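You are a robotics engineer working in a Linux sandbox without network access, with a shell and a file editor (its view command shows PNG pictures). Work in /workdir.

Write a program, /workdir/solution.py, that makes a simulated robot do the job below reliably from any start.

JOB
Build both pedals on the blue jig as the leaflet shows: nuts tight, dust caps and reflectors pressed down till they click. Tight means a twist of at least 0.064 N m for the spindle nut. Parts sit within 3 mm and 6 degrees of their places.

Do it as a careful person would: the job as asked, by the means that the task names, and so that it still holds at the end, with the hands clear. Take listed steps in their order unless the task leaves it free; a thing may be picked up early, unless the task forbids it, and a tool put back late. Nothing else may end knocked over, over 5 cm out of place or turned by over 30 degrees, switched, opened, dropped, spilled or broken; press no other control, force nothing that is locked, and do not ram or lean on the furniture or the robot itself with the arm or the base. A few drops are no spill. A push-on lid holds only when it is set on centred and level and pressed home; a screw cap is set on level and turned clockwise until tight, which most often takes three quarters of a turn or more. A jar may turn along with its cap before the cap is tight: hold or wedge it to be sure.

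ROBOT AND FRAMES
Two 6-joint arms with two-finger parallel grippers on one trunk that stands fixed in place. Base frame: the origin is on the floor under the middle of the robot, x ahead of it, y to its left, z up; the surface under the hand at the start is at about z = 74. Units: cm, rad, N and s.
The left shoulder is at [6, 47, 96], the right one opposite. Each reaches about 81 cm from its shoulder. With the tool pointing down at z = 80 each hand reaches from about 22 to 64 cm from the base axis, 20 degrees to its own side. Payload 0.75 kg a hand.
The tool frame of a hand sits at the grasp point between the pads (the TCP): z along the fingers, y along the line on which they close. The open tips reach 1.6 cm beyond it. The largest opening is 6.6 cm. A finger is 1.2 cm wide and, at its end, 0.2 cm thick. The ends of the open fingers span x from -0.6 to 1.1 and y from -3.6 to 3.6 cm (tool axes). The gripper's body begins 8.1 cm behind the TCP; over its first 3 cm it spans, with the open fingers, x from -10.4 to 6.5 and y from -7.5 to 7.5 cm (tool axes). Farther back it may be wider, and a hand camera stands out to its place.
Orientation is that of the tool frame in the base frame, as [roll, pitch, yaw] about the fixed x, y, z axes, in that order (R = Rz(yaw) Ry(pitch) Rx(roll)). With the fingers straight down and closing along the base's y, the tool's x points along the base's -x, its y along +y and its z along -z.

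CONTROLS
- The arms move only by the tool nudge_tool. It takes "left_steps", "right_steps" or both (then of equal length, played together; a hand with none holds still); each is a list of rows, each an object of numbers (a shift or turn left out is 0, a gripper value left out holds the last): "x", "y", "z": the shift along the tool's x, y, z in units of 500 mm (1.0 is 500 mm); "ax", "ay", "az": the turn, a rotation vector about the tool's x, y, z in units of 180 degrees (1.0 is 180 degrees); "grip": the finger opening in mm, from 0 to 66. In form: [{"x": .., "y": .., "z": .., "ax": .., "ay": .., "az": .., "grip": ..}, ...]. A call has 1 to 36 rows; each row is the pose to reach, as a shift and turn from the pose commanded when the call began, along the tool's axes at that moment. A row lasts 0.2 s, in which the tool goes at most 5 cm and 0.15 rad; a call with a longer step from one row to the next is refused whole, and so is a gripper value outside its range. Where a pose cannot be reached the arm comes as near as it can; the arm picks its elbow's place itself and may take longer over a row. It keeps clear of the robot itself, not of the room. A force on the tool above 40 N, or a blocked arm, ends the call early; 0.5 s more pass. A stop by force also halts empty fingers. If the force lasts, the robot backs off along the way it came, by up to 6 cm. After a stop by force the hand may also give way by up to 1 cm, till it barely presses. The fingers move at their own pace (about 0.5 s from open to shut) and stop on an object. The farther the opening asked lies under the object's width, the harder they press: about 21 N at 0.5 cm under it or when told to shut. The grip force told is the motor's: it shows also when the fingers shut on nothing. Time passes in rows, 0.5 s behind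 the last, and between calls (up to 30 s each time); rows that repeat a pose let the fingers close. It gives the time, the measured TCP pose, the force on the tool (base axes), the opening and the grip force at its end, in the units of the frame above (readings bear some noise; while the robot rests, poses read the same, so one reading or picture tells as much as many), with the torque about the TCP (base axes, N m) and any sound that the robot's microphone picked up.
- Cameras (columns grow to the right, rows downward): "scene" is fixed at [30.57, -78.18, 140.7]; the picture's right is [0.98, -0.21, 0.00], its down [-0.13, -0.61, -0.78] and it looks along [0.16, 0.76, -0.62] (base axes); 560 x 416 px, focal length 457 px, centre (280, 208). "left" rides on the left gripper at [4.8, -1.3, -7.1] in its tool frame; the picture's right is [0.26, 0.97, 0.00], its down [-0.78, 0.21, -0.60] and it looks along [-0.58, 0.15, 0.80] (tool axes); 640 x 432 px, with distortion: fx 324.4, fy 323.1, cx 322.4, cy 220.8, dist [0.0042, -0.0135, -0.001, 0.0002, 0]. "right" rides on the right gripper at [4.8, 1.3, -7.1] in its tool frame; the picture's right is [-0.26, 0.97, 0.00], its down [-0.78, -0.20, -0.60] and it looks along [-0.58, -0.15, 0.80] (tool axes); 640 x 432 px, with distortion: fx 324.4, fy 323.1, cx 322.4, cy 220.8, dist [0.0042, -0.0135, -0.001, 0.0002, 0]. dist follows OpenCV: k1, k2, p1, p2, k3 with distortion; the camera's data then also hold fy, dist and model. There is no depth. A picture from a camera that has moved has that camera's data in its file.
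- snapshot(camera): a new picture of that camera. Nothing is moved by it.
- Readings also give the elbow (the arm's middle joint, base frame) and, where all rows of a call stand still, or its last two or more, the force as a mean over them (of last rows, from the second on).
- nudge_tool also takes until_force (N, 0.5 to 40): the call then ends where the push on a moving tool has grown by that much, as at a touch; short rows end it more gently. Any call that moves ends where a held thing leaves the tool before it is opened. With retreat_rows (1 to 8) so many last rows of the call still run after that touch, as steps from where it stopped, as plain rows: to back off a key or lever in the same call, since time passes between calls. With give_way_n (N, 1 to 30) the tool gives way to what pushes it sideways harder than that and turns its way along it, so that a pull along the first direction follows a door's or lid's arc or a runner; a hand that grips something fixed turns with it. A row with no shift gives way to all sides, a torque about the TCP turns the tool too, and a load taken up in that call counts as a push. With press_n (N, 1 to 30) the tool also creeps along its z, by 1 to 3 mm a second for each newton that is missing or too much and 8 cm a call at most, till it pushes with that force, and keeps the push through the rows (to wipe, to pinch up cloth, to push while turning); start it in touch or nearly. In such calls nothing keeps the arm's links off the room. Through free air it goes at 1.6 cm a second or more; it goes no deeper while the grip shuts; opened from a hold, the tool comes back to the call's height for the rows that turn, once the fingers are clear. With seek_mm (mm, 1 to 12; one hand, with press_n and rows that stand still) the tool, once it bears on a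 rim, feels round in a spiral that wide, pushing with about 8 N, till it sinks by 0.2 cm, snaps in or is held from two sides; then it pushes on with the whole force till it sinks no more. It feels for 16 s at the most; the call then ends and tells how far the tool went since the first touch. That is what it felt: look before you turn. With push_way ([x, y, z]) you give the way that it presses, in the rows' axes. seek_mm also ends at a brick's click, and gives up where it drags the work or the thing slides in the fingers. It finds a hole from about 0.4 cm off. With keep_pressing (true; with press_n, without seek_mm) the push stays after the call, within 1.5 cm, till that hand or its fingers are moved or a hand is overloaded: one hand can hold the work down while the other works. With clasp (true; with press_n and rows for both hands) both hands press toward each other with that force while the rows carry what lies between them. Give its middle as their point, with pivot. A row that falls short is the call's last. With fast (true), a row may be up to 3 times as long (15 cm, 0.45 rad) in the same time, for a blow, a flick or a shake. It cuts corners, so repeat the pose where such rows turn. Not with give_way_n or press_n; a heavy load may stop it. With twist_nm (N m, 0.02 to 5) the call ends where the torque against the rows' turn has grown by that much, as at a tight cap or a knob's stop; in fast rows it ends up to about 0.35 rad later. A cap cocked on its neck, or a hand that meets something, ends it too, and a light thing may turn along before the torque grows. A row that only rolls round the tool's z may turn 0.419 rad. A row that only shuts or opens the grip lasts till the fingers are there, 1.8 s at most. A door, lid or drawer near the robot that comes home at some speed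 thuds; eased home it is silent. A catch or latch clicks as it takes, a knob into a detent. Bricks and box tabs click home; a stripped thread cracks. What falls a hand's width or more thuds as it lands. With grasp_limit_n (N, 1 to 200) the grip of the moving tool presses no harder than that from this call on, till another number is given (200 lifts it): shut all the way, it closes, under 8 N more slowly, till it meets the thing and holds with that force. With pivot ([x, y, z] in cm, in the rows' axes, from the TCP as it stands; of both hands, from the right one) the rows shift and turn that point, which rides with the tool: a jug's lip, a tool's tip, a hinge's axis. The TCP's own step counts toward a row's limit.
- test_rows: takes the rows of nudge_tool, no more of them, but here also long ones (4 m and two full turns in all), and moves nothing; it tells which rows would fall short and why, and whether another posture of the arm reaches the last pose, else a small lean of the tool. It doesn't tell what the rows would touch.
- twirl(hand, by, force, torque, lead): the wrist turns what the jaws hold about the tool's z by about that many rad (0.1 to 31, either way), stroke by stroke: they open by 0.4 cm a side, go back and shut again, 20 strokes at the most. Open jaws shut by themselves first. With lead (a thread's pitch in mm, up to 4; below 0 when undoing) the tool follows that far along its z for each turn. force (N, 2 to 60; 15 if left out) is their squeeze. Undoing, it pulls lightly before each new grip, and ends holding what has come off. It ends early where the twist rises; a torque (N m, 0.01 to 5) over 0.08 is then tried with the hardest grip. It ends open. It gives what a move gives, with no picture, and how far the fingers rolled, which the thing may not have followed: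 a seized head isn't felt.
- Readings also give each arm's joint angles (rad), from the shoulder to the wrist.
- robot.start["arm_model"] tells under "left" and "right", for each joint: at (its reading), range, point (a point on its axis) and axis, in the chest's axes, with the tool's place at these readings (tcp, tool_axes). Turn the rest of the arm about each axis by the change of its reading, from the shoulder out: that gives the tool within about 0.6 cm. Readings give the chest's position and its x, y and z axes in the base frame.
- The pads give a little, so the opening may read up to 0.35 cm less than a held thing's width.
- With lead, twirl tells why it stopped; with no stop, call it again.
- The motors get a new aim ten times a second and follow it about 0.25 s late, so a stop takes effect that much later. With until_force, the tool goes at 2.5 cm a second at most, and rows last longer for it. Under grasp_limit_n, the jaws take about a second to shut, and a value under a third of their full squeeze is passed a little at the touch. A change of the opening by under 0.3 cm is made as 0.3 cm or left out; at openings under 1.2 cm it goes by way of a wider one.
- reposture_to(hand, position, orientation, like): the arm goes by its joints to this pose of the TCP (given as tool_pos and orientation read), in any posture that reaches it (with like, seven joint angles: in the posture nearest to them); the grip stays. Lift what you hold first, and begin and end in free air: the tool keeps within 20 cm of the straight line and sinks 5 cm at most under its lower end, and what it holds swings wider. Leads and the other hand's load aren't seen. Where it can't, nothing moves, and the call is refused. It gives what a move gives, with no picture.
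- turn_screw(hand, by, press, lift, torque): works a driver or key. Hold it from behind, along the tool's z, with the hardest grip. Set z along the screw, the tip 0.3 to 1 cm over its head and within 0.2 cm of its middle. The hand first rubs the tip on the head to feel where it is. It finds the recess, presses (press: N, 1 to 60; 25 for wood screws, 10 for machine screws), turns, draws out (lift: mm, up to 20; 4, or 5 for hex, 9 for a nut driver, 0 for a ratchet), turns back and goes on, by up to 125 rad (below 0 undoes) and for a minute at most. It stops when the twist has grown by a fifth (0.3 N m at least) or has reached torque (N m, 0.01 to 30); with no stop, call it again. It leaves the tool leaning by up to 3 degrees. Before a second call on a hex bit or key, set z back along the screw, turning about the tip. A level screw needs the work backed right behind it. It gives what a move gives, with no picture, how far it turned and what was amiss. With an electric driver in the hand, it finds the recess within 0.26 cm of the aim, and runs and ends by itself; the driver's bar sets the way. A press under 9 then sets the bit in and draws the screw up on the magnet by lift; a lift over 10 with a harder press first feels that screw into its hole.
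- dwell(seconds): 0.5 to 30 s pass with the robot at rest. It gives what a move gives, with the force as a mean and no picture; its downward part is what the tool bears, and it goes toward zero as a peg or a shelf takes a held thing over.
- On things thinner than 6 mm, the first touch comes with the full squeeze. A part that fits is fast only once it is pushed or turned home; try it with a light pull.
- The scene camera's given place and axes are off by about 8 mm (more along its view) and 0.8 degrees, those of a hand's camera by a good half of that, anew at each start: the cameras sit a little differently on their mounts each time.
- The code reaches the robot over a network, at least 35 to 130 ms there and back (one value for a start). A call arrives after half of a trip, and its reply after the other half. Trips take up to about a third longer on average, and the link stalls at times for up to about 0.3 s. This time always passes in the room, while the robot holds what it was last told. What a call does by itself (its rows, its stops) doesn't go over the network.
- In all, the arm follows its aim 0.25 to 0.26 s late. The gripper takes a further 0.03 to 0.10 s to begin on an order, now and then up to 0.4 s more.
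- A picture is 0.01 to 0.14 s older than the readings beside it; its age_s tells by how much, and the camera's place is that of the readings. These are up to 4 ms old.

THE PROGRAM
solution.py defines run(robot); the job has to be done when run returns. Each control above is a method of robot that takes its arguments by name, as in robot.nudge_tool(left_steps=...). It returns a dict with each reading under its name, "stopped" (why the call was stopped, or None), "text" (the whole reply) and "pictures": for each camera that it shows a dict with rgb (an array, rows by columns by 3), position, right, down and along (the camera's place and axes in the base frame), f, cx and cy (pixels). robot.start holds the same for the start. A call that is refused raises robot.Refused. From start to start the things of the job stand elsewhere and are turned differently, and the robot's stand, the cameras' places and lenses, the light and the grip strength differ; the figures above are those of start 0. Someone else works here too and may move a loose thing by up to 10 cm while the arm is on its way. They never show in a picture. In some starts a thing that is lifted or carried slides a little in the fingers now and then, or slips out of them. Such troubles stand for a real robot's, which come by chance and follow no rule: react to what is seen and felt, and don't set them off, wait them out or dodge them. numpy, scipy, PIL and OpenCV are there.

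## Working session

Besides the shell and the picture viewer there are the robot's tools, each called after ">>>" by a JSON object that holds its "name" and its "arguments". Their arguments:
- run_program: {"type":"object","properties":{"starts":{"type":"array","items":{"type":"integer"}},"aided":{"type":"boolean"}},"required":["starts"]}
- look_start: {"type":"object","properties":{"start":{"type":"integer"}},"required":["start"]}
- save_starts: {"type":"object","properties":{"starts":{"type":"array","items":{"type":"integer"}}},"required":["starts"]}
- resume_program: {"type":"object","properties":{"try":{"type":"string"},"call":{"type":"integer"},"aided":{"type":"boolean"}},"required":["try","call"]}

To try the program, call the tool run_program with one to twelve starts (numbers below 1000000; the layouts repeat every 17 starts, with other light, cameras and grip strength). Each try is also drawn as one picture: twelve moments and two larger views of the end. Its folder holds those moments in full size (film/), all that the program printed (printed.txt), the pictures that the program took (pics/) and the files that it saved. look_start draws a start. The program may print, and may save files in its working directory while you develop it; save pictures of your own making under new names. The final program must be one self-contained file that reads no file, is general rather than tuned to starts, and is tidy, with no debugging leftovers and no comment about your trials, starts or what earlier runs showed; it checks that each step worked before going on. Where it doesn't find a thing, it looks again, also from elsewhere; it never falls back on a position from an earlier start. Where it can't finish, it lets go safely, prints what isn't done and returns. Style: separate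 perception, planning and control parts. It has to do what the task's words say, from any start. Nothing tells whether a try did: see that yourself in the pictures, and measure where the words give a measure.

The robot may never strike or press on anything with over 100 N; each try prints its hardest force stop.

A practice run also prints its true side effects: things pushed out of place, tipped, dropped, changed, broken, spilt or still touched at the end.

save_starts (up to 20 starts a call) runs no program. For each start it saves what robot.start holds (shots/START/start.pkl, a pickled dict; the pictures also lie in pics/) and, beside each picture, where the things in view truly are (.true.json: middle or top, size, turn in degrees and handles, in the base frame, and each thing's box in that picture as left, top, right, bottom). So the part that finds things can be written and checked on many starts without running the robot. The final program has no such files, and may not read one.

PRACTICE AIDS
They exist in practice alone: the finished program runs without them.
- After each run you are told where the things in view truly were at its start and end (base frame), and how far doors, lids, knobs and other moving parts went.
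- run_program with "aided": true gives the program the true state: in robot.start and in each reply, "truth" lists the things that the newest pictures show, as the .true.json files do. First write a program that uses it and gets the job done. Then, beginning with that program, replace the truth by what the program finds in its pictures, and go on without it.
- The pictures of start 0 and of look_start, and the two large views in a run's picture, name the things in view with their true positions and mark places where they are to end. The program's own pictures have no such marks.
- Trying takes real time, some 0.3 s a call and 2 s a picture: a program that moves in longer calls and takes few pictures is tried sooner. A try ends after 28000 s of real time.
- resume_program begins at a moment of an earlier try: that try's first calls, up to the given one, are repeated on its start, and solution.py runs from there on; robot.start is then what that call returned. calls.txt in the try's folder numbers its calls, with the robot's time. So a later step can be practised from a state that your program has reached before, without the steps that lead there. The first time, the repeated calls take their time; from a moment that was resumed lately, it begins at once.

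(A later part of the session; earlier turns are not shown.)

```bash
cd /workdir; cat src/p7_plan.py
```

```text
# ======================================================================================
# Planning: how parts are held and where they go
# ======================================================================================

def tool_axes(azimuth, lean):
    """Fingers that lean from straight down toward an azimuth. The camera rides below them and sees
    the work from the side; with a lean under zero it rides above them and sees the work from the top."""
    return rz(azimuth + math.pi * (lean < 0)) @ ry(math.pi - lean)


PAD = np.array([(x, 0, FINGER_TIP - back) for back in np.arange(0, 3, 0.04)
                for x in np.arange(-0.17 - 0.35 * back, 0.83 + 0.11 * back, 0.04)])


def pad_point(axes, depth):
    """The middle of the pads at a depth over their lowest corner, in the tool's frame."""
    heights = PAD @ axes[2]
    return PAD[np.abs(heights - heights.min() - depth) < 0.04].mean(0)


def pad_pose(point, axes, depth):
    return pose(point - axes @ pad_point(axes, depth), axes)


# The tool's pose on a part, the point held, by how much the closing fingers turn the part, and the ways
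# in which the hand may come: from 0, along the fingers, to 1, straight down.
Grasp = collections.namedtuple('Grasp', 'tool point width opening skew cost ways')


def grasps(point, width, opening, depth, leans, azimuths=(0,), skews=(0,), cost=0.0):
    """Grasps of a point from many ways, in degrees; with no depth, by the very ends of the fingers."""
    result = []
    for lean, sign, azimuth, skew in itertools.product(leans, (1, -1), azimuths, skews):
        axes = tool_axes((azimuth + skew) * DEG, sign * lean * DEG)
        pad = pad_point(axes * np.sign(90 - lean), depth) if depth else np.array([0.3, 0, 1.2])
        result.append(Grasp(pose(point - axes @ pad, axes), np.array(point, float), width, opening, skew * DEG,
                            cost + (skew / 14) ** 2, (0, 0.5, 1) if depth else (0,)))
    return result


LEANS = (26, 33, 40, 47, 54)
GRASPS = {
    'spindle': grasps((0, 0, 4.2), 1.12, 3.0, 1.15, (35, 42, 49, 55), range(0, 180, 10)),
    'seal': grasps((0, 0, 0.15), 2.1, 3.4, 0.55, LEANS),
    'inner bearing': grasps((0, 0, 0.25), 2.14, 3.4, 0.65, LEANS),
    'outer bearing': grasps((0, 0, 0.25), 1.62, 3.0, 0.5, LEANS),
    'washer': grasps((0, 0, 0.1), 1.6, 3.0, 0.45, LEANS),
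    'nut': grasps((0, 0, 0.3), 1.3, 2.8, 0.5, LEANS, (30,), (0, 10, -10, 20, -20)),
    'cap': (grasps((0, 0, 1.1), 2.58, 4.0, 0.7, (*LEANS, 61, 68, 126, 133, 140))
            + grasps((0, 0, 1.5), 2.58, 3.8, 0.5, range(38, 54, 2), (0, 5), cost=2)),
    'reflector': (grasps((0, 0, 5.7), 0.44, 2.4, 0.6, (24, 30, 36, 42, 48, 54), (90,))
                  + grasps((0, 0, 5.6), 1.3, 2.8, 0.5, (38, 45, 52), cost=3)),
    'body': (grasps((0, 0, 8.0), 2.04, 4.5, 1.1, (12, *LEANS, 61), skews=(0, 10, -10, 20, -20))
             + grasps((2.6, 0, 7.9), 1.98, 4.5, 0.9, (*LEANS, 61), (0, 180), (0, 10, -10, 20, -20), cost=2)
             + grasps((0, 0, 8.65), 2.06, 3.4, 0.22, (40, 47, 54, 61, 68), range(40, 150, 10), cost=4)
             + grasps((0, 0, 5.7), 1.82, 3.2, None, (58, 64, 70), (90,), cost=7))}
GRIP_LIMITS = {'seal': 8, 'cap': 22}

# The heights of a part's foot where it meets what takes it, where it is surely in, where it is let go
# and where it then rests; how far off centre it may be; the lean that shows the work best, and the
# cost of leaning the other way.
Fit = collections.namedtuple('Fit', 'entry deep release seat snug lean other_way')
FITS = {
    'spindle': Fit(1.9, 0.45, 0.05, 0.0, 0.3, 35, 4),
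    'seal': Fit(SPINDLE_LENGTH, 4.0, 2.9, 2.35, 0.4, 33, 4),
    'inner bearing': Fit(SPINDLE_LENGTH, 4.2, 3.15, 2.65, 0.4, 33, 4),
    'body': Fit(SPINDLE_LENGTH, 2.98, 2.7, 2.65, 0.4, 36, 1),
    'outer bearing': Fit(SPINDLE_LENGTH, 12.3, 11.85, 10.97, 0.15, -33, 12),
    'washer': Fit(SPINDLE_LENGTH, 12.3, 11.95, 11.45, 0.15, -33, 12),
    'nut': Fit(SPINDLE_LENGTH, 12.75, 11.9, 12.45, 0.1, -33, 12),
    'cap': Fit(SPINDLE_LENGTH, 11.36, 10.9, 11.25, 0.1, -33, 3),
    'reflector': Fit(FRAME_TOP, 4.3, 3.4, 2.6, 0.4, 42, 5)}

# The parts that click: the height of their foot once they have, and the hardest push to give them.
Snap = collections.namedtuple('Snap', 'home force')
SNAPS = {'cap': Snap(11.1, 56), 'reflector': Snap(2.4, 32)}


class Place:
    """Where a part of a kind belongs on a pedal; reflectors have one at each end of the body."""

    def __init__(self, pedal, kind, part, end=0):
        self.pedal, self.kind, self.part, self.end, self.fit = pedal, kind, part, end, FITS[kind]
        self.yaws = np.arange(0, {'body': 180, 'nut': 60}.get(kind, 1), 10) * DEG
        self.clicked, self.wrench, self.done = False, None, False

    def __str__(self):
        return f"the {'left' if self.pedal.side > 0 else 'right'} pedal's {self.kind}"

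    @property
    def base(self):
        return self.pedal.body if self.end else self.pedal.sway

    def local(self, height, yaw=0.0):
        return pose((self.end * CHANNEL_X, 0, height), rz(yaw))

    def pose(self, height, yaw=0.0):
        return self.base.pose @ self.local(height, yaw)

    def yaw_of(self, part_pose):
        return math.atan2(*(inverse(self.base.pose) @ part_pose)[1::-1, 0])

    def take(self, yaw):
        """From now on the part is expected at rest in this place."""
        doubt = spread(0.01, [0.1, 0.1, 0]) if self.kind == 'spindle' else spread([0.03, 0.03, 0.06], [0.4, 0.4, 3])
        self.part.reset(self.base, self.local(SNAPS[self.kind].home if self.clicked else self.fit.seat, yaw), doubt)
        self.part.state = 'built'


# ======================================================================================
# Planning: reach, room and ways
# ======================================================================================

def gripper_points(side):
    """Points on the gripper's bar, housing and cameras, in the tool's frame."""
    def prism(half, corners):
        return np.array([(x, y, z) for y in (-half, half) for x, z in corners], float), 'black'

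    return Shape([box((-3.2, 2.9), 7.6, (-11.1, -8.1), 'black'), box(3, 4, (-23, -11.1), 'black'),
                  prism(2.3, ((-10.5, -9.4), (-6.4, -11.3), (-11.7, -12), (-7.6, -13.9))),
                  prism(2, ((-7, -11.5), (-7.6, -13.9), (-2.5, -11.5), (-2.5, -15))),
                  box((3.9, 6.5), (-1.3 * side - 1.2, -1.3 * side + 1.2), (-9.3, -6.7), 'black')]).surface(1.1)


GRIPPER = {side: gripper_points(side) for side in (1, -1)}
FINGER = finger_shape(1).surface(0.7)
STAND_FRONT, STAND_TOP = 18.0, 85.0
STAND_OFF = 7.0
LIFT = 2.6
RUN_UP = 14 * DEG


@functools.cache
def load_points(kind):
    return SHAPES[kind].surface(0.9)


def raised(tools, height):
    """One pose or many, moved up."""
    result = np.array(tools)
    result[..., 2, 3] += height
    return result


def backed(tools, way):
    """One pose of the tool or many, drawn back along the fingers."""
    return tools @ pose(-way * EZ)


def approach(tool, way, share):
    """The pose that lies a share of the stand-off before a grasp, on one of its ways."""
    return shifted(tool, share * (STAND_OFF - 2 * way) * unit(way * EZ - (1 - way) * tool[:3, 2]))


def push_pose(body_pose, angle, way, end, axes):
    """The tool's pose at which shut fingertips touch one end of a body that has turned by an angle, to turn it on one way."""
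    frame = body_pose @ pose(axes=rz(angle))
    ahead = frame[:3, 1] * end * way
    tips = np.vstack([(PAD + np.outer(0.18 + 0.43 * (FINGER_TIP - PAD[:, 2]), EY)) * [1, side, 1] for side in (1, -1)]) @ axes.T
    tips = tips[tips[:, 2] < tips[:, 2].min() + 0.65]
    middle = np.array([*tips[:, :2].mean(0), tips[:, 2].min()])
    contact = apply(frame, (4.0 * end, -0.99 * end * way, FRAME_TOP - 0.65))
    return pose(contact - middle - ahead * ((tips - middle) @ ahead).max(), axes)


def blend(start, end, share):
    """The pose that lies a share of the way from start to end."""
    rotation = turn(share * turn_vector(end[:3, :3] @ start[:3, :3].T)) @ start[:3, :3]
    return pose(start[:3, 3] + share * (end[:3, 3] - start[:3, 3]), rotation)


def steps_between(start, end, shift, angle):
    """How many steps of a shift and an angle at most lie between two poses, as a fraction."""
    far = np.linalg.norm(end[:3, 3] - start[:3, 3]) / shift
    return max(far, np.linalg.norm(turn_vector(end[:3, :3] @ start[:3, :3].T)) / angle)


def straight(hand, start, end, step):
    """Joint readings along the straight way of the true tool from one pose to another."""
    count = max(1, math.ceil(steps_between(start, end, step, step * 0.045)))
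    return [hand.kinematics.confine(hand.joints_for(blend(start, end, (k + 1) / count))) for k in range(count)]


def paced(hand, corners, step):
    """Joint readings through others, with even steps of the tool that start and end gently."""
    fine = np.vstack([np.linspace(a, b, math.ceil(np.abs(b - a).max() / 0.06) + 2)[:-1]
                      for a, b in zip(corners, corners[1:])] + [corners[-1]])
    tools = [hand.tool_at(q) for q in fine]
    way = np.cumsum([0] + [steps_between(a, b, step, 0.135) + 1e-9 for a, b in zip(tools, tools[1:])])
    count = math.ceil(way[-1]) + 1
    steps = np.minimum(1, np.minimum(np.arange(count) + 1, count - np.arange(count)) / 2)
    marks = np.cumsum(steps) * way[-1] / steps.sum()
    return list(np.column_stack([np.interp(marks, way, column) for column in fine.T]))


# The first leg of a part's way: who takes it how, where it goes, and whether that is its place.
Leg = collections.namedtuple('Leg', 'cost hand grasp target final')


class Planner:
    """Weighs poses by how easily an arm reaches them and how much room they leave."""

    REGRASP = 9.0

    def __init__(self, scene):
        self.scene = scene

    @staticmethod
    def strain(hand, runs):
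        """The cost of holding each run of tool poses (poses by runs): a stretched arm or straight wrist is unsteady."""
        q = hand.joints_for(np.asarray(runs))
        cost = (0.89 / np.maximum(q[..., 2], 0.1)) ** 5 + (0.25 / np.maximum(q[..., 4], 0.01)) ** 2
        cost += np.sum((np.maximum(np.abs(q[..., 3:]) - [1.4, 1.75, 2.5], 0) / [0.7, 0.2, 0.35]) ** 2, axis=-1)
        cost += (np.maximum(q[..., 1] - 1.16, 0) / 0.03) ** 2
        smooth = np.abs(np.diff(q, axis=0)).max(axis=(0, -1), initial=0) < 1.4
        return np.where(hand.kinematics.allows(q).all(0) & smooth, (cost.max(0) + cost[0]) / 2, np.inf)

    @staticmethod
    def _points(hand, tool, gap, load):
        """Points on the gripper with the forearm, and on the fingers with their load."""
        elbow, wrist = hand.kinematics.forward(hand.joints_for(tool))[1][2:4] + hand.shoulder
        forearm = np.linspace(wrist, elbow, 12)[:, None] + 4.5 * np.vstack([np.eye(3), -np.eye(3)])
        tips = [(FINGER + gap / 2 * EY) * [1, side, 1] for side in (1, -1)]
        tips += [apply(load.local, load_points(load.name))] if load else []
        return np.vstack([apply(tool, GRIPPER[hand.side]), *forearm]), apply(tool, np.vstack(tips))

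    def room(self, hand, tool, gap, load=None, skip=()):
        """How far the gripper, and how far the fingers with their load, stay from everything else."""
        bulk, tips = self._points(hand, tool, gap, load)
        points = np.vstack([bulk, tips])
        free = np.concatenate([bulk[:, 2], tips[:, 2] + 0.5]) - self.scene.floor
        free = np.minimum(free, np.maximum(points[:, 0] - STAND_FRONT, points[:, 2] - STAND_TOP))
        for thing in self.scene.things:
            if thing not in skip and thing.parent is not hand.tool:
                local = apply(inverse(thing.pose), points)
                near = np.linalg.norm(local - thing.shape.middle, axis=1) < thing.shape.radius + 3
                if near.any():
                    free[near] = np.minimum(free[near], thing.shape.distance(local[near]))
        return free[:len(bulk)].min(), free[len(bulk):].min()

    def crowding(self, hand, tools, gap, skip=()):
        """The cost of the least room at some poses."""
        cost = 0.0
        for tool in tools:
            bulk, tips = self.room(hand, tool, gap, skip=skip)
            if bulk < 0.3 or tips < -0.1:
                return np.inf
            cost = max(cost, (max(1.6 - bulk, 0) / 0.5) ** 2 + (max(0.5 - tips, 0) / 0.3) ** 2)
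        return cost

    def choose(self, runs, costs, gap, hands=None, skip=()):
        """The cost, hand and index of the best of many runs of tool poses (poses by runs)."""
        hands, runs, best = hands or self.scene.hands, np.asarray(runs), (np.inf, None, None)
        totals = np.array([self.strain(hand, runs) + costs for hand in hands])
        for h, k in zip(*np.unravel_index(np.argsort(totals, axis=None)[:300], totals.shape)):
            if totals[h, k] >= best[0] - 0.2:
                break
            total = totals[h, k] + self.crowding(hands[h], runs[:, k], gap, skip)
            best = (total, hands[h], k) if total < best[0] else best
        if best[1] is None:
            raise Mishap('neither hand gets there')
        return best

    def _aloft(self, hand, tool, height, gap, load):
        """A pose raised until nothing hangs under a height, and drawn in and righted as far as the arm needs."""
        tool = raised(tool, max(0, height - np.vstack(self._points(hand, tool, gap, load))[:, 2].min()))
        wrist = tool[:3, 3] - Kinematics.HAND * tool[:3, 2] - hand.shoulder
        excess = np.hypot(*wrist[:2]) - math.sqrt(max(58.8 ** 2 - wrist[2] ** 2, 400))
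        return hand.tool_at(hand.kinematics.confine(hand.joints_for(shifted(tool, -max(excess, 0) * unit(wrist * [1, 1, 0])))))

    def route(self, hand, target, gap, load=None):
        """Joint readings on the lowest way to a pose that keeps well clear of everything."""
        start, best = hand.tool.pose, (-np.inf, None)
        ends = [(end[:3, 3], min(self.room(hand, end, gap, load)) - 0.3) for end in (start, target)]
        for height in (0, 80, 85, 91, 94, 98, 102):
            first, last = (self._aloft(hand, end, height, gap, load) if height else end for end in (start, target))
            rise = [hand.joints, *straight(hand, start, first, 2)]
            drop = [hand.joints_for(last), *straight(hand, last, target, 2)]
            legs = ((rise, 3.0), ([rise[-1], drop[0]], 4.2), (drop, 3.0))
            path = [q for corners, step in legs if np.abs(corners[-1] - corners[0]).max() > 0.004
                    for q in paced(hand, corners, step)] or drop[-1:]
            margin, toll = 0.0, 0.015 * max(height - 80, 0)
            for tool in map(hand.tool_at, path):
                need = min(2.2, *(room + 0.25 * np.linalg.norm(tool[:3, 3] - at) for at, room in ends))
                margin = min(margin, min(self.room(hand, tool, gap, load)) - need)
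                if margin - toll < best[0]:
                    break
            best = max(best, (margin - toll, path), key=lambda pair: pair[0])
            if margin == 0:
                break
        if best[0] < -1.9:
            raise Mishap('no free way leads there')
        return best[1]

    def vantage(self, point, distance, sight=-EZ, hands=None):
        """A hand and a pose from which its camera sees a point, about along a line of sight."""
        options = []
        for hand in hands or self.scene.hands:
            axes = [tool_axes(azimuth * DEG, lean * DEG) for azimuth in range(-120, 121, 12) for lean in range(-59, 45, 8)]
            cameras = np.array([pose(axes=one) for one in axes]) @ hand.mount
            tools = np.array([pose(point - distance * camera[:3, 2] - camera[:3, 3], one) for camera, one in zip(cameras, axes)])
            costs = 30 * (1 - cameras[:, :3, 2] @ unit(sight)) + 0.3 * np.abs(hand.joints_for(tools) - hand.joints).max(1)
            with contextlib.suppress(Mishap):
                cost, _, k = self.choose([tools], costs, 6.6, [hand])
                options.append((cost, hand, tools[k]))
        if not options:
            raise Mishap('neither hand gets a view there')
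        return min(options, key=lambda option: option[0])[1:]

    def fingertips(self, point, depth, gap, azimuths, costs=lambda azimuth: 0, skip=()):
        """A hand and the tool's axes for working at a point with the pads, while the tool turns by some azimuths."""
        attitudes = [(azimuth * DEG, lean * DEG) for azimuth in range(-110, 111, 5) for lean in (-44, -36, -28, 22, 30, 37, 44, 51)]
        runs = [[pad_pose(point, tool_axes(azimuth + by, lean), depth) for azimuth, lean in attitudes] for by in azimuths]
        totals = [((lean - 30 * DEG * np.sign(lean)) / 0.3) ** 2 + (lean < 0) + costs(azimuth) for azimuth, lean in attitudes]
        _, hand, k = self.choose([*runs, backed(np.array(runs[0]), 4)], totals, gap, skip=skip)
        return hand, tool_axes(*attitudes[k])

    def sweep(self, body, by):
        """A hand, an end of the body and the tool's axes for pushing the body round by an angle."""
        options = [(end, tool_axes(azimuth * DEG, lean * DEG)) for end in (1, -1) for azimuth in range(-105, 106, 15)
                   for lean in (-38, -25, 15, 30, 43)]
        angles = np.linspace(-RUN_UP * np.sign(by), by, 4)
        runs = np.array([[push_pose(body.pose, angle, np.sign(by), *option) for option in options] for angle in angles])
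        riding = [thing for thing in self.scene.things if body in (thing, thing.parent)]
        _, hand, k = self.choose([raised(runs[0], 3), *runs], 0, 0, skip=riding)
        return hand, *options[k]

    def _rests(self, part):
        """Poses in which a part may be set down on clear spots of the table."""
        grid = np.array([(x, y, TABLE + 0.3) for x in np.arange(29.0, 52) for y in np.arange(-54.0, 55)])
        reach = max(part.shape.radius, 2.0) + 2.5
        for thing in self.scene.things:
            if thing is not part:
                grid = grid[thing.shape.distance(apply(inverse(thing.pose), grid), reach) >= reach]
        spots = {tuple(grid[np.argmin(np.linalg.norm(grid[:, :2] - wish, axis=1)), :2])
                 for wish in ((34, 0), (41, 0), (38, 9), (38, -9), (48, 48), (48, -48)) if len(grid)}
        return [pose(np.array([*spot, TABLE + height]) - rz(yaw) @ axes @ part.shape.middle * [1, 1, 0], rz(yaw) @ axes)
                for spot in sorted(spots) for axes, height in RESTS[part.name].values()
                if part.name != 'body' or axes[2, 2] > 0.5
                for yaw in np.arange(0, 360 if abs(axes[2, 2]) < 0.5 else PERIODS.get(part.name, 1), 20) * DEG]

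    def parking(self, part):
        """The pose on the table in which a held part is set down most easily; if need be, just as it hangs."""
        rests = self._rests(part)
        low = part.pose[2, 3] - apply(part.pose, part.shape.points)[:, 2].min()
        hanging = [pose((*rest[:2, 3], TABLE + low), part.pose[:3, :3]) for rest in rests[::3]]
        tools = np.reshape(rests + hanging, (-1, 4, 4)) @ inverse(part.local)
        costs = (np.arccos(np.clip(-tools[:, 2, 2], -1, 1)) / 0.7) ** 4 + 30 * (np.arange(len(tools)) >= len(rests))
        return (rests + hanging)[self.choose([raised(tools, 0.5), raised(tools, LIFT)], costs, part.grasp.opening, [part.holder])[2]]

    def grasp_pose(self, part_pose, grasp, share=0.0):
        """The tool's pose for a grasp, raised where the fingertips would dig into what lies under the part;
        or the pose a share of the stand-off before that."""
        tool = part_pose @ grasp.tool
        level = self.scene.level_at(apply(part_pose, [grasp.point]))[0]
        return approach(raised(tool, max(0, level + 0.06 - apply(tool, PAD)[:, 2].min())), grasp.ways[0], share)

    def plan(self, place, detour=None):
        """The first leg of the best way to bring a part to its place. With a detour the part is set down
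        in between; if that is left open, only where it pays. A leg of infinite cost means there is no way."""
        leg = self._search(place, self._rests(place.part) if detour else [], detour)
        if detour is None and leg.cost > self.REGRASP + 5:
            leg = self._search(place, self._rests(place.part), detour)
        return leg

    def _search(self, place, rests, detour):
        """Finds the cheapest chain of grasps over a part's poses; room is only checked along chains that look best."""
        part, fit, hands = place.part, place.fit, self.scene.hands
        holds = GRASPS[part.name] + ([part.grasp._replace(tool=inverse(part.local))] if part.state == 'held' else [])
        spins = np.array([pose(axes=rz(yaw * DEG)) for yaw in range(0, 360, PERIODS.get(part.name, 10))])
        poses, stops = np.array([part.pose, *rests, *(place.pose(fit.release + 0.4, yaw) for yaw in place.yaws)]), len(rests) + 1
        tools = poses[:, None, None] @ (spins @ np.array([hold.tool for hold in holds])[:, None])
        rises = np.where(np.arange(len(poses)) < stops, LIFT, fit.entry + 0.8 - fit.release)

        tilt, slope = np.arccos(np.clip(-tools[..., 2, 2], -1, 1)) / DEG, np.abs(tools[..., 2, 1])
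        attitude = (np.maximum(tilt - 45, 0) / 15) ** 2 + (slope / 0.2) ** 2
        attitude[stops:] = ((tilt[stops:] - abs(fit.lean)) / 14) ** 2 + fit.other_way * (tools[stops:, ..., 2, 0] * fit.lean > 0)
        attitude[stops:] += (part.name == 'body') * np.abs(place.yaws - math.pi / 2)[:, None, None]
        attitude[1:stops] += self.REGRASP
        usable = (tilt < 74) & (slope < 0.45)
        cost = np.full((len(hands), *usable.shape), np.inf)
        some = tools[usable]
        for h, hand in enumerate(hands):
            runs = [backed(some, STAND_OFF), some, raised(some, rises[np.nonzero(usable)[0]])]
            cost[h][usable] = self.strain(hand, runs[1:]) + attitude[usable] + np.minimum(0.1 * self.strain(hand, runs[:2]), 4)
        checked, ways = np.zeros(cost.shape, bool), collections.defaultdict(int)
        if part.state == 'held':
            cost[:, 0], checked[:, 0] = np.inf, True
            cost[hands.index(part.holder), 0, -1, 0] = 0

        for _ in range(600):
            chain, total = self._cheapest(cost, stops, np.array([hold.cost for hold in holds]), detour)
            fresh = [index for index in chain if not checked[index]]
            if not fresh:
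                break
            for h, p, g, s in fresh:
                tool = self.grasp_pose(poses[p] @ spins[s], holds[g]) if p < stops else tools[p, g, s]
                extra, ways[h, p, g, s] = self._access(hands[h], tool, rises[p], holds[g], p == 0, part)
                cost[h, p, g, s] += extra
                checked[h, p, g, s] = True
        if fresh or not chain:
            return Leg(np.inf, None, None, None, False)
        (h, _, g, s), (_, p, _, t) = chain[:2]
        grasp = holds[g]._replace(tool=spins[s] @ holds[g].tool, point=apply(spins[s], holds[g].point), ways=(ways[chain[0]],))
        return Leg(total, hands[h], grasp, tools[p, g, t] @ inverse(grasp.tool), p >= stops)

    def _access(self, hand, tool, rise, grasp, taking, part):
        """The cost of the room at a grasp, over it and on the best way to it or from it; and that way."""
        gap, best = grasp.opening - 0.4 * (not taking), (np.inf, 0)
        least = self.crowding(hand, [tool, raised(tool, rise / 2), raised(tool, rise)], gap, [part])
        for way in grasp.ways if taking else (0,):
            run = [approach(tool, way, share) for share in (0.5, 1)]
            if least + 2 * way < best[0] and hand.reaches(run[1]):
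                best = min(best, (max(least, self.crowding(hand, run, gap, [part])) + 2 * way, way))
        return best

    @staticmethod
    def _cheapest(cost, stops, grasp_costs, detour):
        """The indices (hand, pose, grasp, spin) of takes and puts from the first pose to a pose beyond stops, and their cost."""
        def onward(end=None):
            return (least + value[:, None])[:, 1:end].min(1, initial=np.inf) + grasp_costs

        least, value = cost.min(3), np.where(np.arange(cost.shape[1]) < stops, np.inf, 0)
        for _ in range(2 * (stops > 1)):
            value[:stops] = (least[:, :stops] + onward()[:, None]).min(axis=(0, 2))
        end = stops if detour else None
        total, chain, p = (least[:, 0] + onward(end)).min(), [], 0
        while p < stops and np.isfinite(total) and len(chain) < 8:
            h, g = np.unravel_index(np.argmin(least[:, p] + onward(end)), least[:, p].shape)
            following = 1 + np.argmin((least[h, :, g] + value)[1:end])
            chain += [(h, at, g, np.argmin(cost[h, at, g])) for at in (p, following)]
            p, end = following, None
        return chain, total
```

```bash
cd /workdir; cat src/p8_arm.py src/pa_job.py
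```

```text
# ======================================================================================
# Control: moving one soft arm
# ======================================================================================

class Arm:
    """Moves a hand. Every joint trails its command by its sag and friction, so the command leads it by that much."""

    STIFFNESS = np.array([60.0, 260.0, 285.0, 77.0, 120.0, 10.0])

    def __init__(self, robot, hand):
        self.robot, self.hand, self.kinematics = robot, hand, hand.kinematics
        self.command = hand.read_pose
        self.heading = np.zeros(6)
        self.learned = {-1: np.zeros(6), 1: np.zeros(6)}
        self.reply, self.clicks = {}, 0

    def _band(self, q, heading):
        """The lead at which each joint starts to move in its heading; for a heading of 0, its sag."""
        _, points, lines = self.kinematics.forward(q)
        centres = np.array([points[2] / 2, (points[2] + points[3]) / 2, points[3] + 8 * self.kinematics.sign * lines[5]])
        shoulder = np.sum(np.cross(centres, -EZ) @ lines[1]) * 0.088
        elbow = np.sum(np.cross(centres[1:] - points[2], -EZ) @ lines[2]) * 0.088
        sag = np.array([0, -2.4 - 2.25 * shoulder, -1.6 * elbow, 0, -3.5, 0]) / 1000
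        friction = np.array([3, 6.5 + abs(shoulder), 6, 0.5, 0.7, 1]) / 1000
        ahead, back = (1 + heading) / 2, (1 - heading) / 2
        return sag + heading * friction + ahead * self.learned[1] + back * self.learned[-1]

    def _send(self, commands, grip, options):
        """Plays joint commands as rows; tells whether the call ran to its end."""
        poses = [self.command]
        for q in commands:
            last, target = poses[-1], shifted(self.kinematics.forward(q)[0], self.hand.shoulder)
            count = max(1, math.ceil(steps_between(last, target, 4.8, 0.145)))
            poses += [blend(last, target, (k + 1) / count) for k in range(count)]
        for first in range(1, len(poses), 36):
            rows = []
            for target in poses[first:first + 36]:
                local = inverse(self.command) @ target
                values = np.concatenate([local[:3, 3] / 50, turn_vector(local[:3, :3]) / math.pi])
                rows.append(dict(zip(('x', 'y', 'z', 'ax', 'ay', 'az'), map(float, values))))
                if grip is not None:
                    rows[-1]['grip'] = float(np.clip(10 * grip, 0, 66))
            self._take(self.robot.nudge_tool(**{self.hand.name + '_steps': rows}, **options), target)
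            if self.reply['stopped'] or any('out of reach' in key for key in self.reply):
                self._take_up_command()
                return False
        return True

    def _take(self, reply, command):
        self.reply, self.command = reply, command
        self.clicks += any(word in str(reply.get('heard')) for word in ('snap', 'click'))
        self.hand.read(reply)

    def _take_up_command(self):
        """After a call that ended early the command is unknown, so it is set anew where the arm stands."""
        self.heading, self.command = np.zeros(6), self.hand.latest
        q = self.hand.joints + self._band(self.hand.joints, self.heading)
        target = shifted(self.kinematics.forward(q)[0], self.hand.shoulder)
        with contextlib.suppress(self.robot.Refused):
            self._take(self.robot.reposture_to(
                hand=self.hand.name, position=target[:3, 3].tolist(), like=np.insert(q, 2, 0.0).tolist(),
                orientation=Rotation.from_matrix(target[:3, :3]).as_euler('xyz').tolist()), target)

    def follow(self, path, grip=None, rest=1, free=True, **options):
        """Takes the joints through a path of readings; in free air it learns from where they end."""
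        start = previous = self.hand.joints
        commands = []
        for q in path:
            self.heading = np.where(np.abs(q - previous) > 2e-4, np.sign(q - previous), self.heading)
            commands.append(q + self._band(q, self.heading))
            previous = q
        done = self._send(commands + commands[-1:] * rest, grip, options)
        if done and free:
            miss = np.clip(previous - self.hand.joints, -0.01, 0.01) * ((self.hand.joints - start) * self.heading > 0.01)
            for way in (-1, 1):
                self.learned[way] += np.where(self.heading == way, miss * [0.1, 0.3, 0.1, 0.03, 0.05, 0.03], 0)
        return done

    @property
    def commanded(self):
        return self.kinematics.solve(shifted(self.command, -self.hand.shoulder))

    def move(self, target, step=2.5, **options):
        return self.follow(straight(self.hand, self.hand.tool.pose, target, step), **options)

    def grip(self, opening, rows=1, **options):
        """Opens or shuts the fingers while the arm keeps its command."""
        return self._send([self.commanded] * rows, opening, options)

    def wait(self):
        self._take(self.robot.dwell(seconds=0.5), self.command)

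    def edge(self, point, across, down=0.0):
        """One small step of a point of the tool, on top of the command. Waist and wrist take it across,
        since they have little friction; the whole arm takes it down."""
        q, command = self.hand.joints, self.commanded
        jacobian, shares = self.kinematics.jacobian(q, point), np.array([1, 0, 0.15, 0.4, 1, 0])
        columns = jacobian[:2] * shares
        step = columns.T @ np.linalg.solve(columns @ columns.T + np.eye(2), across) * shares
        if down:
            sink = np.linalg.solve(jacobian.T @ jacobian + 0.002 * np.eye(6), -down * jacobian[2])
            self.heading = np.sign(sink)
            slack = (self._band(q, self.heading) - (command - q))[1] * self.heading[1]
            step += sink + np.eye(6)[1] * max(slack - 0.004, 0) * self.heading[1]
        return self._send([command + step], None, {})

    def push(self, tool, point, way, forces):
        """With the tool about at a pose, pushes a point of it one way with each of some forces in turn."""
        q = self.hand.joints_for(tool)
        torques = way @ self.kinematics.jacobian(q, point)[:3] / 100
        self.heading = np.sign(torques)
        return self._send([q + self._band(q, self.heading) + torques * force / self.STIFFNESS for force in forces], None, {})


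# ======================================================================================
# The job
# ======================================================================================

class Job:
    """Takes the leaflet's steps in their order, each on both pedals."""

    STEPS = ('spindle', 'seal', 'inner bearing', 'body', 'outer bearing', 'washer', 'nut', 'cap', 'reflector')
    LOOKOUTS = ((42, 45), (41, 24), (40, 4), (61, 4), (62, 25), (62, 46))
    IN_LINE = math.pi / 2

    def __init__(self, robot):
        self.robot, self.scene = robot, Scene(robot)
        self.planner = Planner(self.scene)
        self.workers = {hand: Worker(robot, self.scene, self.planner, hand) for hand in self.scene.hands}
        self.places, self.crooked, self.searches = [], [], collections.Counter()

    def use(self, hand):
        """The worker of a hand, with the other hand out of its way."""
        for worker in self.workers.values():
            if worker.hand is not hand:
                worker.park()
        return self.workers[hand]

    def attempt(self, action, *arguments):
        """Tries an action until it works, a few times at most; tells whether it did."""
        for _ in range(6):
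            try:
                action(*arguments)
                return True
            except (Mishap, self.robot.Refused) as mishap:
                print(f'Mishap: {mishap}.')
        return False

    # ----- finding things

    def view_of(self, point, distance, sight=-EZ, hands=None, spun=None):
        hand, tool = self.planner.vantage(point, distance, sight, hands)
        worker = self.use(hand)
        worker.travel(tool, None if worker.load else 6.6)
        return worker.look(spun=spun) if self.scene.fixed else self.scene.view(hand)

    def next_sight(self, subject):
        """A line of sight from above; each look for the same subject comes from elsewhere."""
        count = self.searches[subject]
        self.searches[subject] += 1
        return -EZ + 0.5 * (count % 4 > 0) * rz(1.9 * count) @ EX

    def survey(self):
        """Views of the whole table."""
        sight, views = self.next_sight('table'), []
        for hand, (x, y) in itertools.product(self.scene.hands, self.LOOKOUTS):
            with contextlib.suppress(Mishap):
                views.append(self.view_of(np.array([x, y * hand.side, TABLE]), 32, sight, [hand]))
        return views

    def explore(self):
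        """Finds everything, and gives each pedal the parts on its own side."""
        scene = self.scene
        scene.fixed = []
        views = self.survey()
        with scene.recalling():
            if not scene.lay_out(views):
                raise Mishap('the jig and the trays were not found')
            for part in scene.parts:
                if part.state == 'lost':
                    scene.spot(part, views)
        for part in scene.parts:
            if part.state == 'lost':
                with contextlib.suppress(Mishap):
                    self.find(part, False)
        for kind in self.STEPS:
            parts = sorted((part for part in scene.parts if part.name == kind), key=lambda part: -part.position[1])
            wanted = itertools.product(scene.pedals.values(), (1, -1) if kind == 'reflector' else (0,))
            self.places += [Place(pedal, kind, part, end) for (pedal, end), part in zip(wanted, parts)]

    def find(self, part, nearby=True):
        """Looks for a lost part where it was last, and then everywhere."""
        last = np.array([*part.centre[:2], TABLE])
        for _ in range(3 * nearby):
            with contextlib.suppress(Mishap):
                if self.scene.spot(part, [self.view_of(last, 23, self.next_sight(part))], last, 25):
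                    return
        views = self.survey()
        with self.scene.recalling():
            found = self.scene.spot(part, views)
        if not found:
            raise Mishap(f'the {part.name} was not found')

    def sits(self, place):
        """Looks whether a part that was lost over its place has got into it."""
        part, last, seat = place.part, place.part.pose, place.pose(place.fit.seat)
        if np.linalg.norm((part.centre - seat[:3, 3])[:2]) < 3:
            for across in (-0.4, 0.4):
                sight = np.array([1.8 if place.fit.lean > 0 else 0.4, across, -1])
                with contextlib.suppress(Mishap):
                    view = self.view_of(apply(seat, part.shape.middle), 11 + part.shape.radius, sight, spun=place.pedal.body)
                    place.take(place.yaw_of(last))
                    if self.scene.confirms(view.recall(self.scene.things), part):
                        return True
                    part.reset(None, last, spread(0, 0))
                    part.lose()
        return False

    # ----- the steps

    def build(self, place):
        """Brings a part to its place and does what makes it stay there."""
        part, pedal = place.part, place.pedal
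        for _ in range(8):
            if part.state != 'built':
                self.bring(place)
        if part.state != 'built':
            raise Mishap(f'the {part.name} does not get to its place')
        if place.kind == 'body':
            pedal.body = part
            self.turn(pedal, self.IN_LINE, math.pi, 10 * DEG)
        elif place.kind == 'nut':
            self.tighten(place)
        elif place.kind in SNAPS and not place.clicked:
            self.press(place)
        place.done = True

    def leg(self, place, detour=None):
        """The next leg of a part's way. A loose part that allows no grasp may have been seen wrongly."""
        leg = self.planner.plan(place, detour)
        if leg.hand is None:
            if place.part.parent is None:
                place.part.lose()
            raise Mishap(f'no grasp takes the {place.kind} to its place')
        return leg

    def bring(self, place, detour=None):
        """Takes a part one leg nearer to its place."""
        part = place.part
        if part.state != 'held':
            for lost in self.scene.parts:
                if lost.state == 'lost' and lost is not part and lost.position.any():
                    with contextlib.suppress(Mishap):
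                        self.find(lost)
            if part.state == 'lost':
                if self.sits(place):
                    return
                self.find(part, part.position.any())
            self.make_way(place)
            leg = self.leg(place, detour)
            self.use(leg.hand).inspect(part, leg.grasp)
            leg = self.leg(place, detour)
            self.use(leg.hand).pick(part, leg.grasp)
        leg = self.leg(place, detour)
        if leg.final:
            self.use(leg.hand).insert(place, leg.target)
        else:
            self.use(leg.hand).set_down(leg.target)

    def bring_forward(self, place):
        """Moves a loose part to a handier spot, if by its turn the pedals would bar the way to it."""
        earlier = [one for one in self.places[:self.places.index(place)] if not one.done]
        with self.scene.imagining([(one.part, one.base, one.local(one.fit.seat, self.IN_LINE)) for one in earlier]):
            later = self.planner.plan(place).cost
        if later > self.planner.REGRASP and later > self.planner.plan(place, True).cost + 2:
            self.bring(place, True)

    def make_way(self, place):
        """Turns a body on its spindle, if it is in the way of a part or holds a channel out of reach."""
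        detour = False if place.end else None
        best = (self.planner.plan(place, detour).cost, None, 0)
        pedals = [place.pedal] if place.end else self.scene.pedals.values()
        for pedal, by in itertools.product(pedals, sorted(np.arange(-165, 181, 15) * DEG, key=abs)[1:]):
            if pedal.body and best[0] > (5 if place.end else 30) + abs(by) and (place.end or abs(by) < 1.6):
                with self.scene.imagining([(pedal.body, pedal.sway, pedal.body.local @ pose(axes=rz(by)))]):
                    option = self.planner.plan(place, detour).cost + 3 + abs(by), pedal, by
                best = min(best, option, key=lambda one: one[0])
        _, pedal, by = best
        if pedal:
            self.turn(pedal, pedal.yaw + by, 2 * math.pi, 7 * DEG)

    def turn(self, pedal, yaw, period, tolerance):
        """Pushes a body round until it has a yaw; each push goes farther by what the last one that way fell short."""
        short = {1: 0.0, -1: 0.0}
        for _ in range(10):
            before = pedal.yaw
            by = wrap(yaw - before, period)
            if abs(by) < tolerance:
                return
            way = int(np.sign(by))
            by = by / math.ceil(abs(by) / (65 * DEG)) + way * short[way]
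            hand, end, axes = self.planner.sweep(pedal.body, by)
            self.use(hand).sweep(pedal.body, by, end, axes)
            short[way] = np.clip(way * wrap(before + by - pedal.yaw), -4 * DEG, 10 * DEG)
        raise Mishap('the body does not turn as it should')

    def tighten(self, place):
        """Screws a nut tight. All tries hold the tool the same way, so that their twists compare."""
        pedal = place.pedal
        place.wrench = place.wrench or (*self.planner.fingertips(
            apply(pedal.sway.pose, (NUT_HOME + 0.6) * EZ), 0.3, 2.3, (0, -STROKE / 2, -STROKE), skip=[place.part]), [])
        hand, axes, idle = place.wrench
        try:
            self.use(hand).tighten(place.part, pedal, axes, idle)
        finally:
            self.workers[hand].back_off(4)
        with contextlib.suppress(Mishap):
            self.view_of(pedal.body.centre, 20, hands=[hand], spun=pedal.body)

    def press(self, place):
        """Presses a cap or a reflector home."""
        part, pedal = place.part, place.pedal
        length = math.atan2(part.pose[1, 1], part.pose[0, 1])
        hand, axes = self.planner.fingertips(apply(part.pose, (part.shape.points[:, 2].max() + 0.4) * EZ), 0.02, 0, (0,),
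                                             lambda azimuth: abs(place.end) * (wrap(azimuth - length, math.pi) / 0.4) ** 2, [part])
        place.clicked = self.use(hand).press(part, pedal, axes) or self.is_home(place)
        if not place.clicked:
            raise Mishap(f'the {part.name} does not click')
        place.take(place.yaw_of(part.pose))

    def is_home(self, place):
        """Looks from the side whether a part is as deep as it goes, since a click may go unheard."""
        part = place.part
        part.loosen(spread([0, 0, 0.25], 0))
        self.view_of(apply(part.pose, part.shape.points[:, 2].max() * EZ), 13, 1.8 * EX - EZ, spun=place.pedal.body)
        return part.local[2, 3] < SNAPS[place.kind].home + 0.12

    def straighten(self, pedal):
        """Sees that a body is in line with the jig."""
        self.view_of(pedal.body.centre, 20, spun=pedal.body)
        self.turn(pedal, self.IN_LINE, math.pi, 2.5 * DEG)

    def work(self):
        for worker in self.workers.values():
            self.attempt(worker.park)
        if not self.places and not self.attempt(self.explore):
            return
        for place in self.places:
            if place.kind in ('body', 'cap') and place.part.state == 'free' and not self.places[0].done:
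                self.attempt(self.bring_forward, place)
                self.attempt(self.empty_hands)
        for k, place in enumerate(self.places):
            if not place.done and all(one.done or one.end for one in self.places[:k] if one.pedal is place.pedal):
                self.attempt(self.build, place)
                self.attempt(self.empty_hands)
        self.crooked = [pedal for pedal in self.scene.pedals.values() if pedal.body and not self.attempt(self.straighten, pedal)]

    def empty_hands(self):
        for worker in self.workers.values():
            if worker.load:
                worker.set_down(self.planner.parking(worker.load))

    def finish(self):
        """Lets go, takes the hands clear and tells what is not done."""
        self.attempt(self.empty_hands)
        for worker in self.workers.values():
            self.attempt(worker.park)
        undone = [str(place) for place in self.places if not place.done] if self.places else ['the whole job']
        undone += ['bringing a body in line with the jig'] * len(self.crooked)
        print('Not done: ' + ', '.join(undone) + '.' if undone else 'Both pedals are built.')


def run(robot):
    job = Job(robot)
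    try:
        job.work()
    finally:
        job.finish()
```

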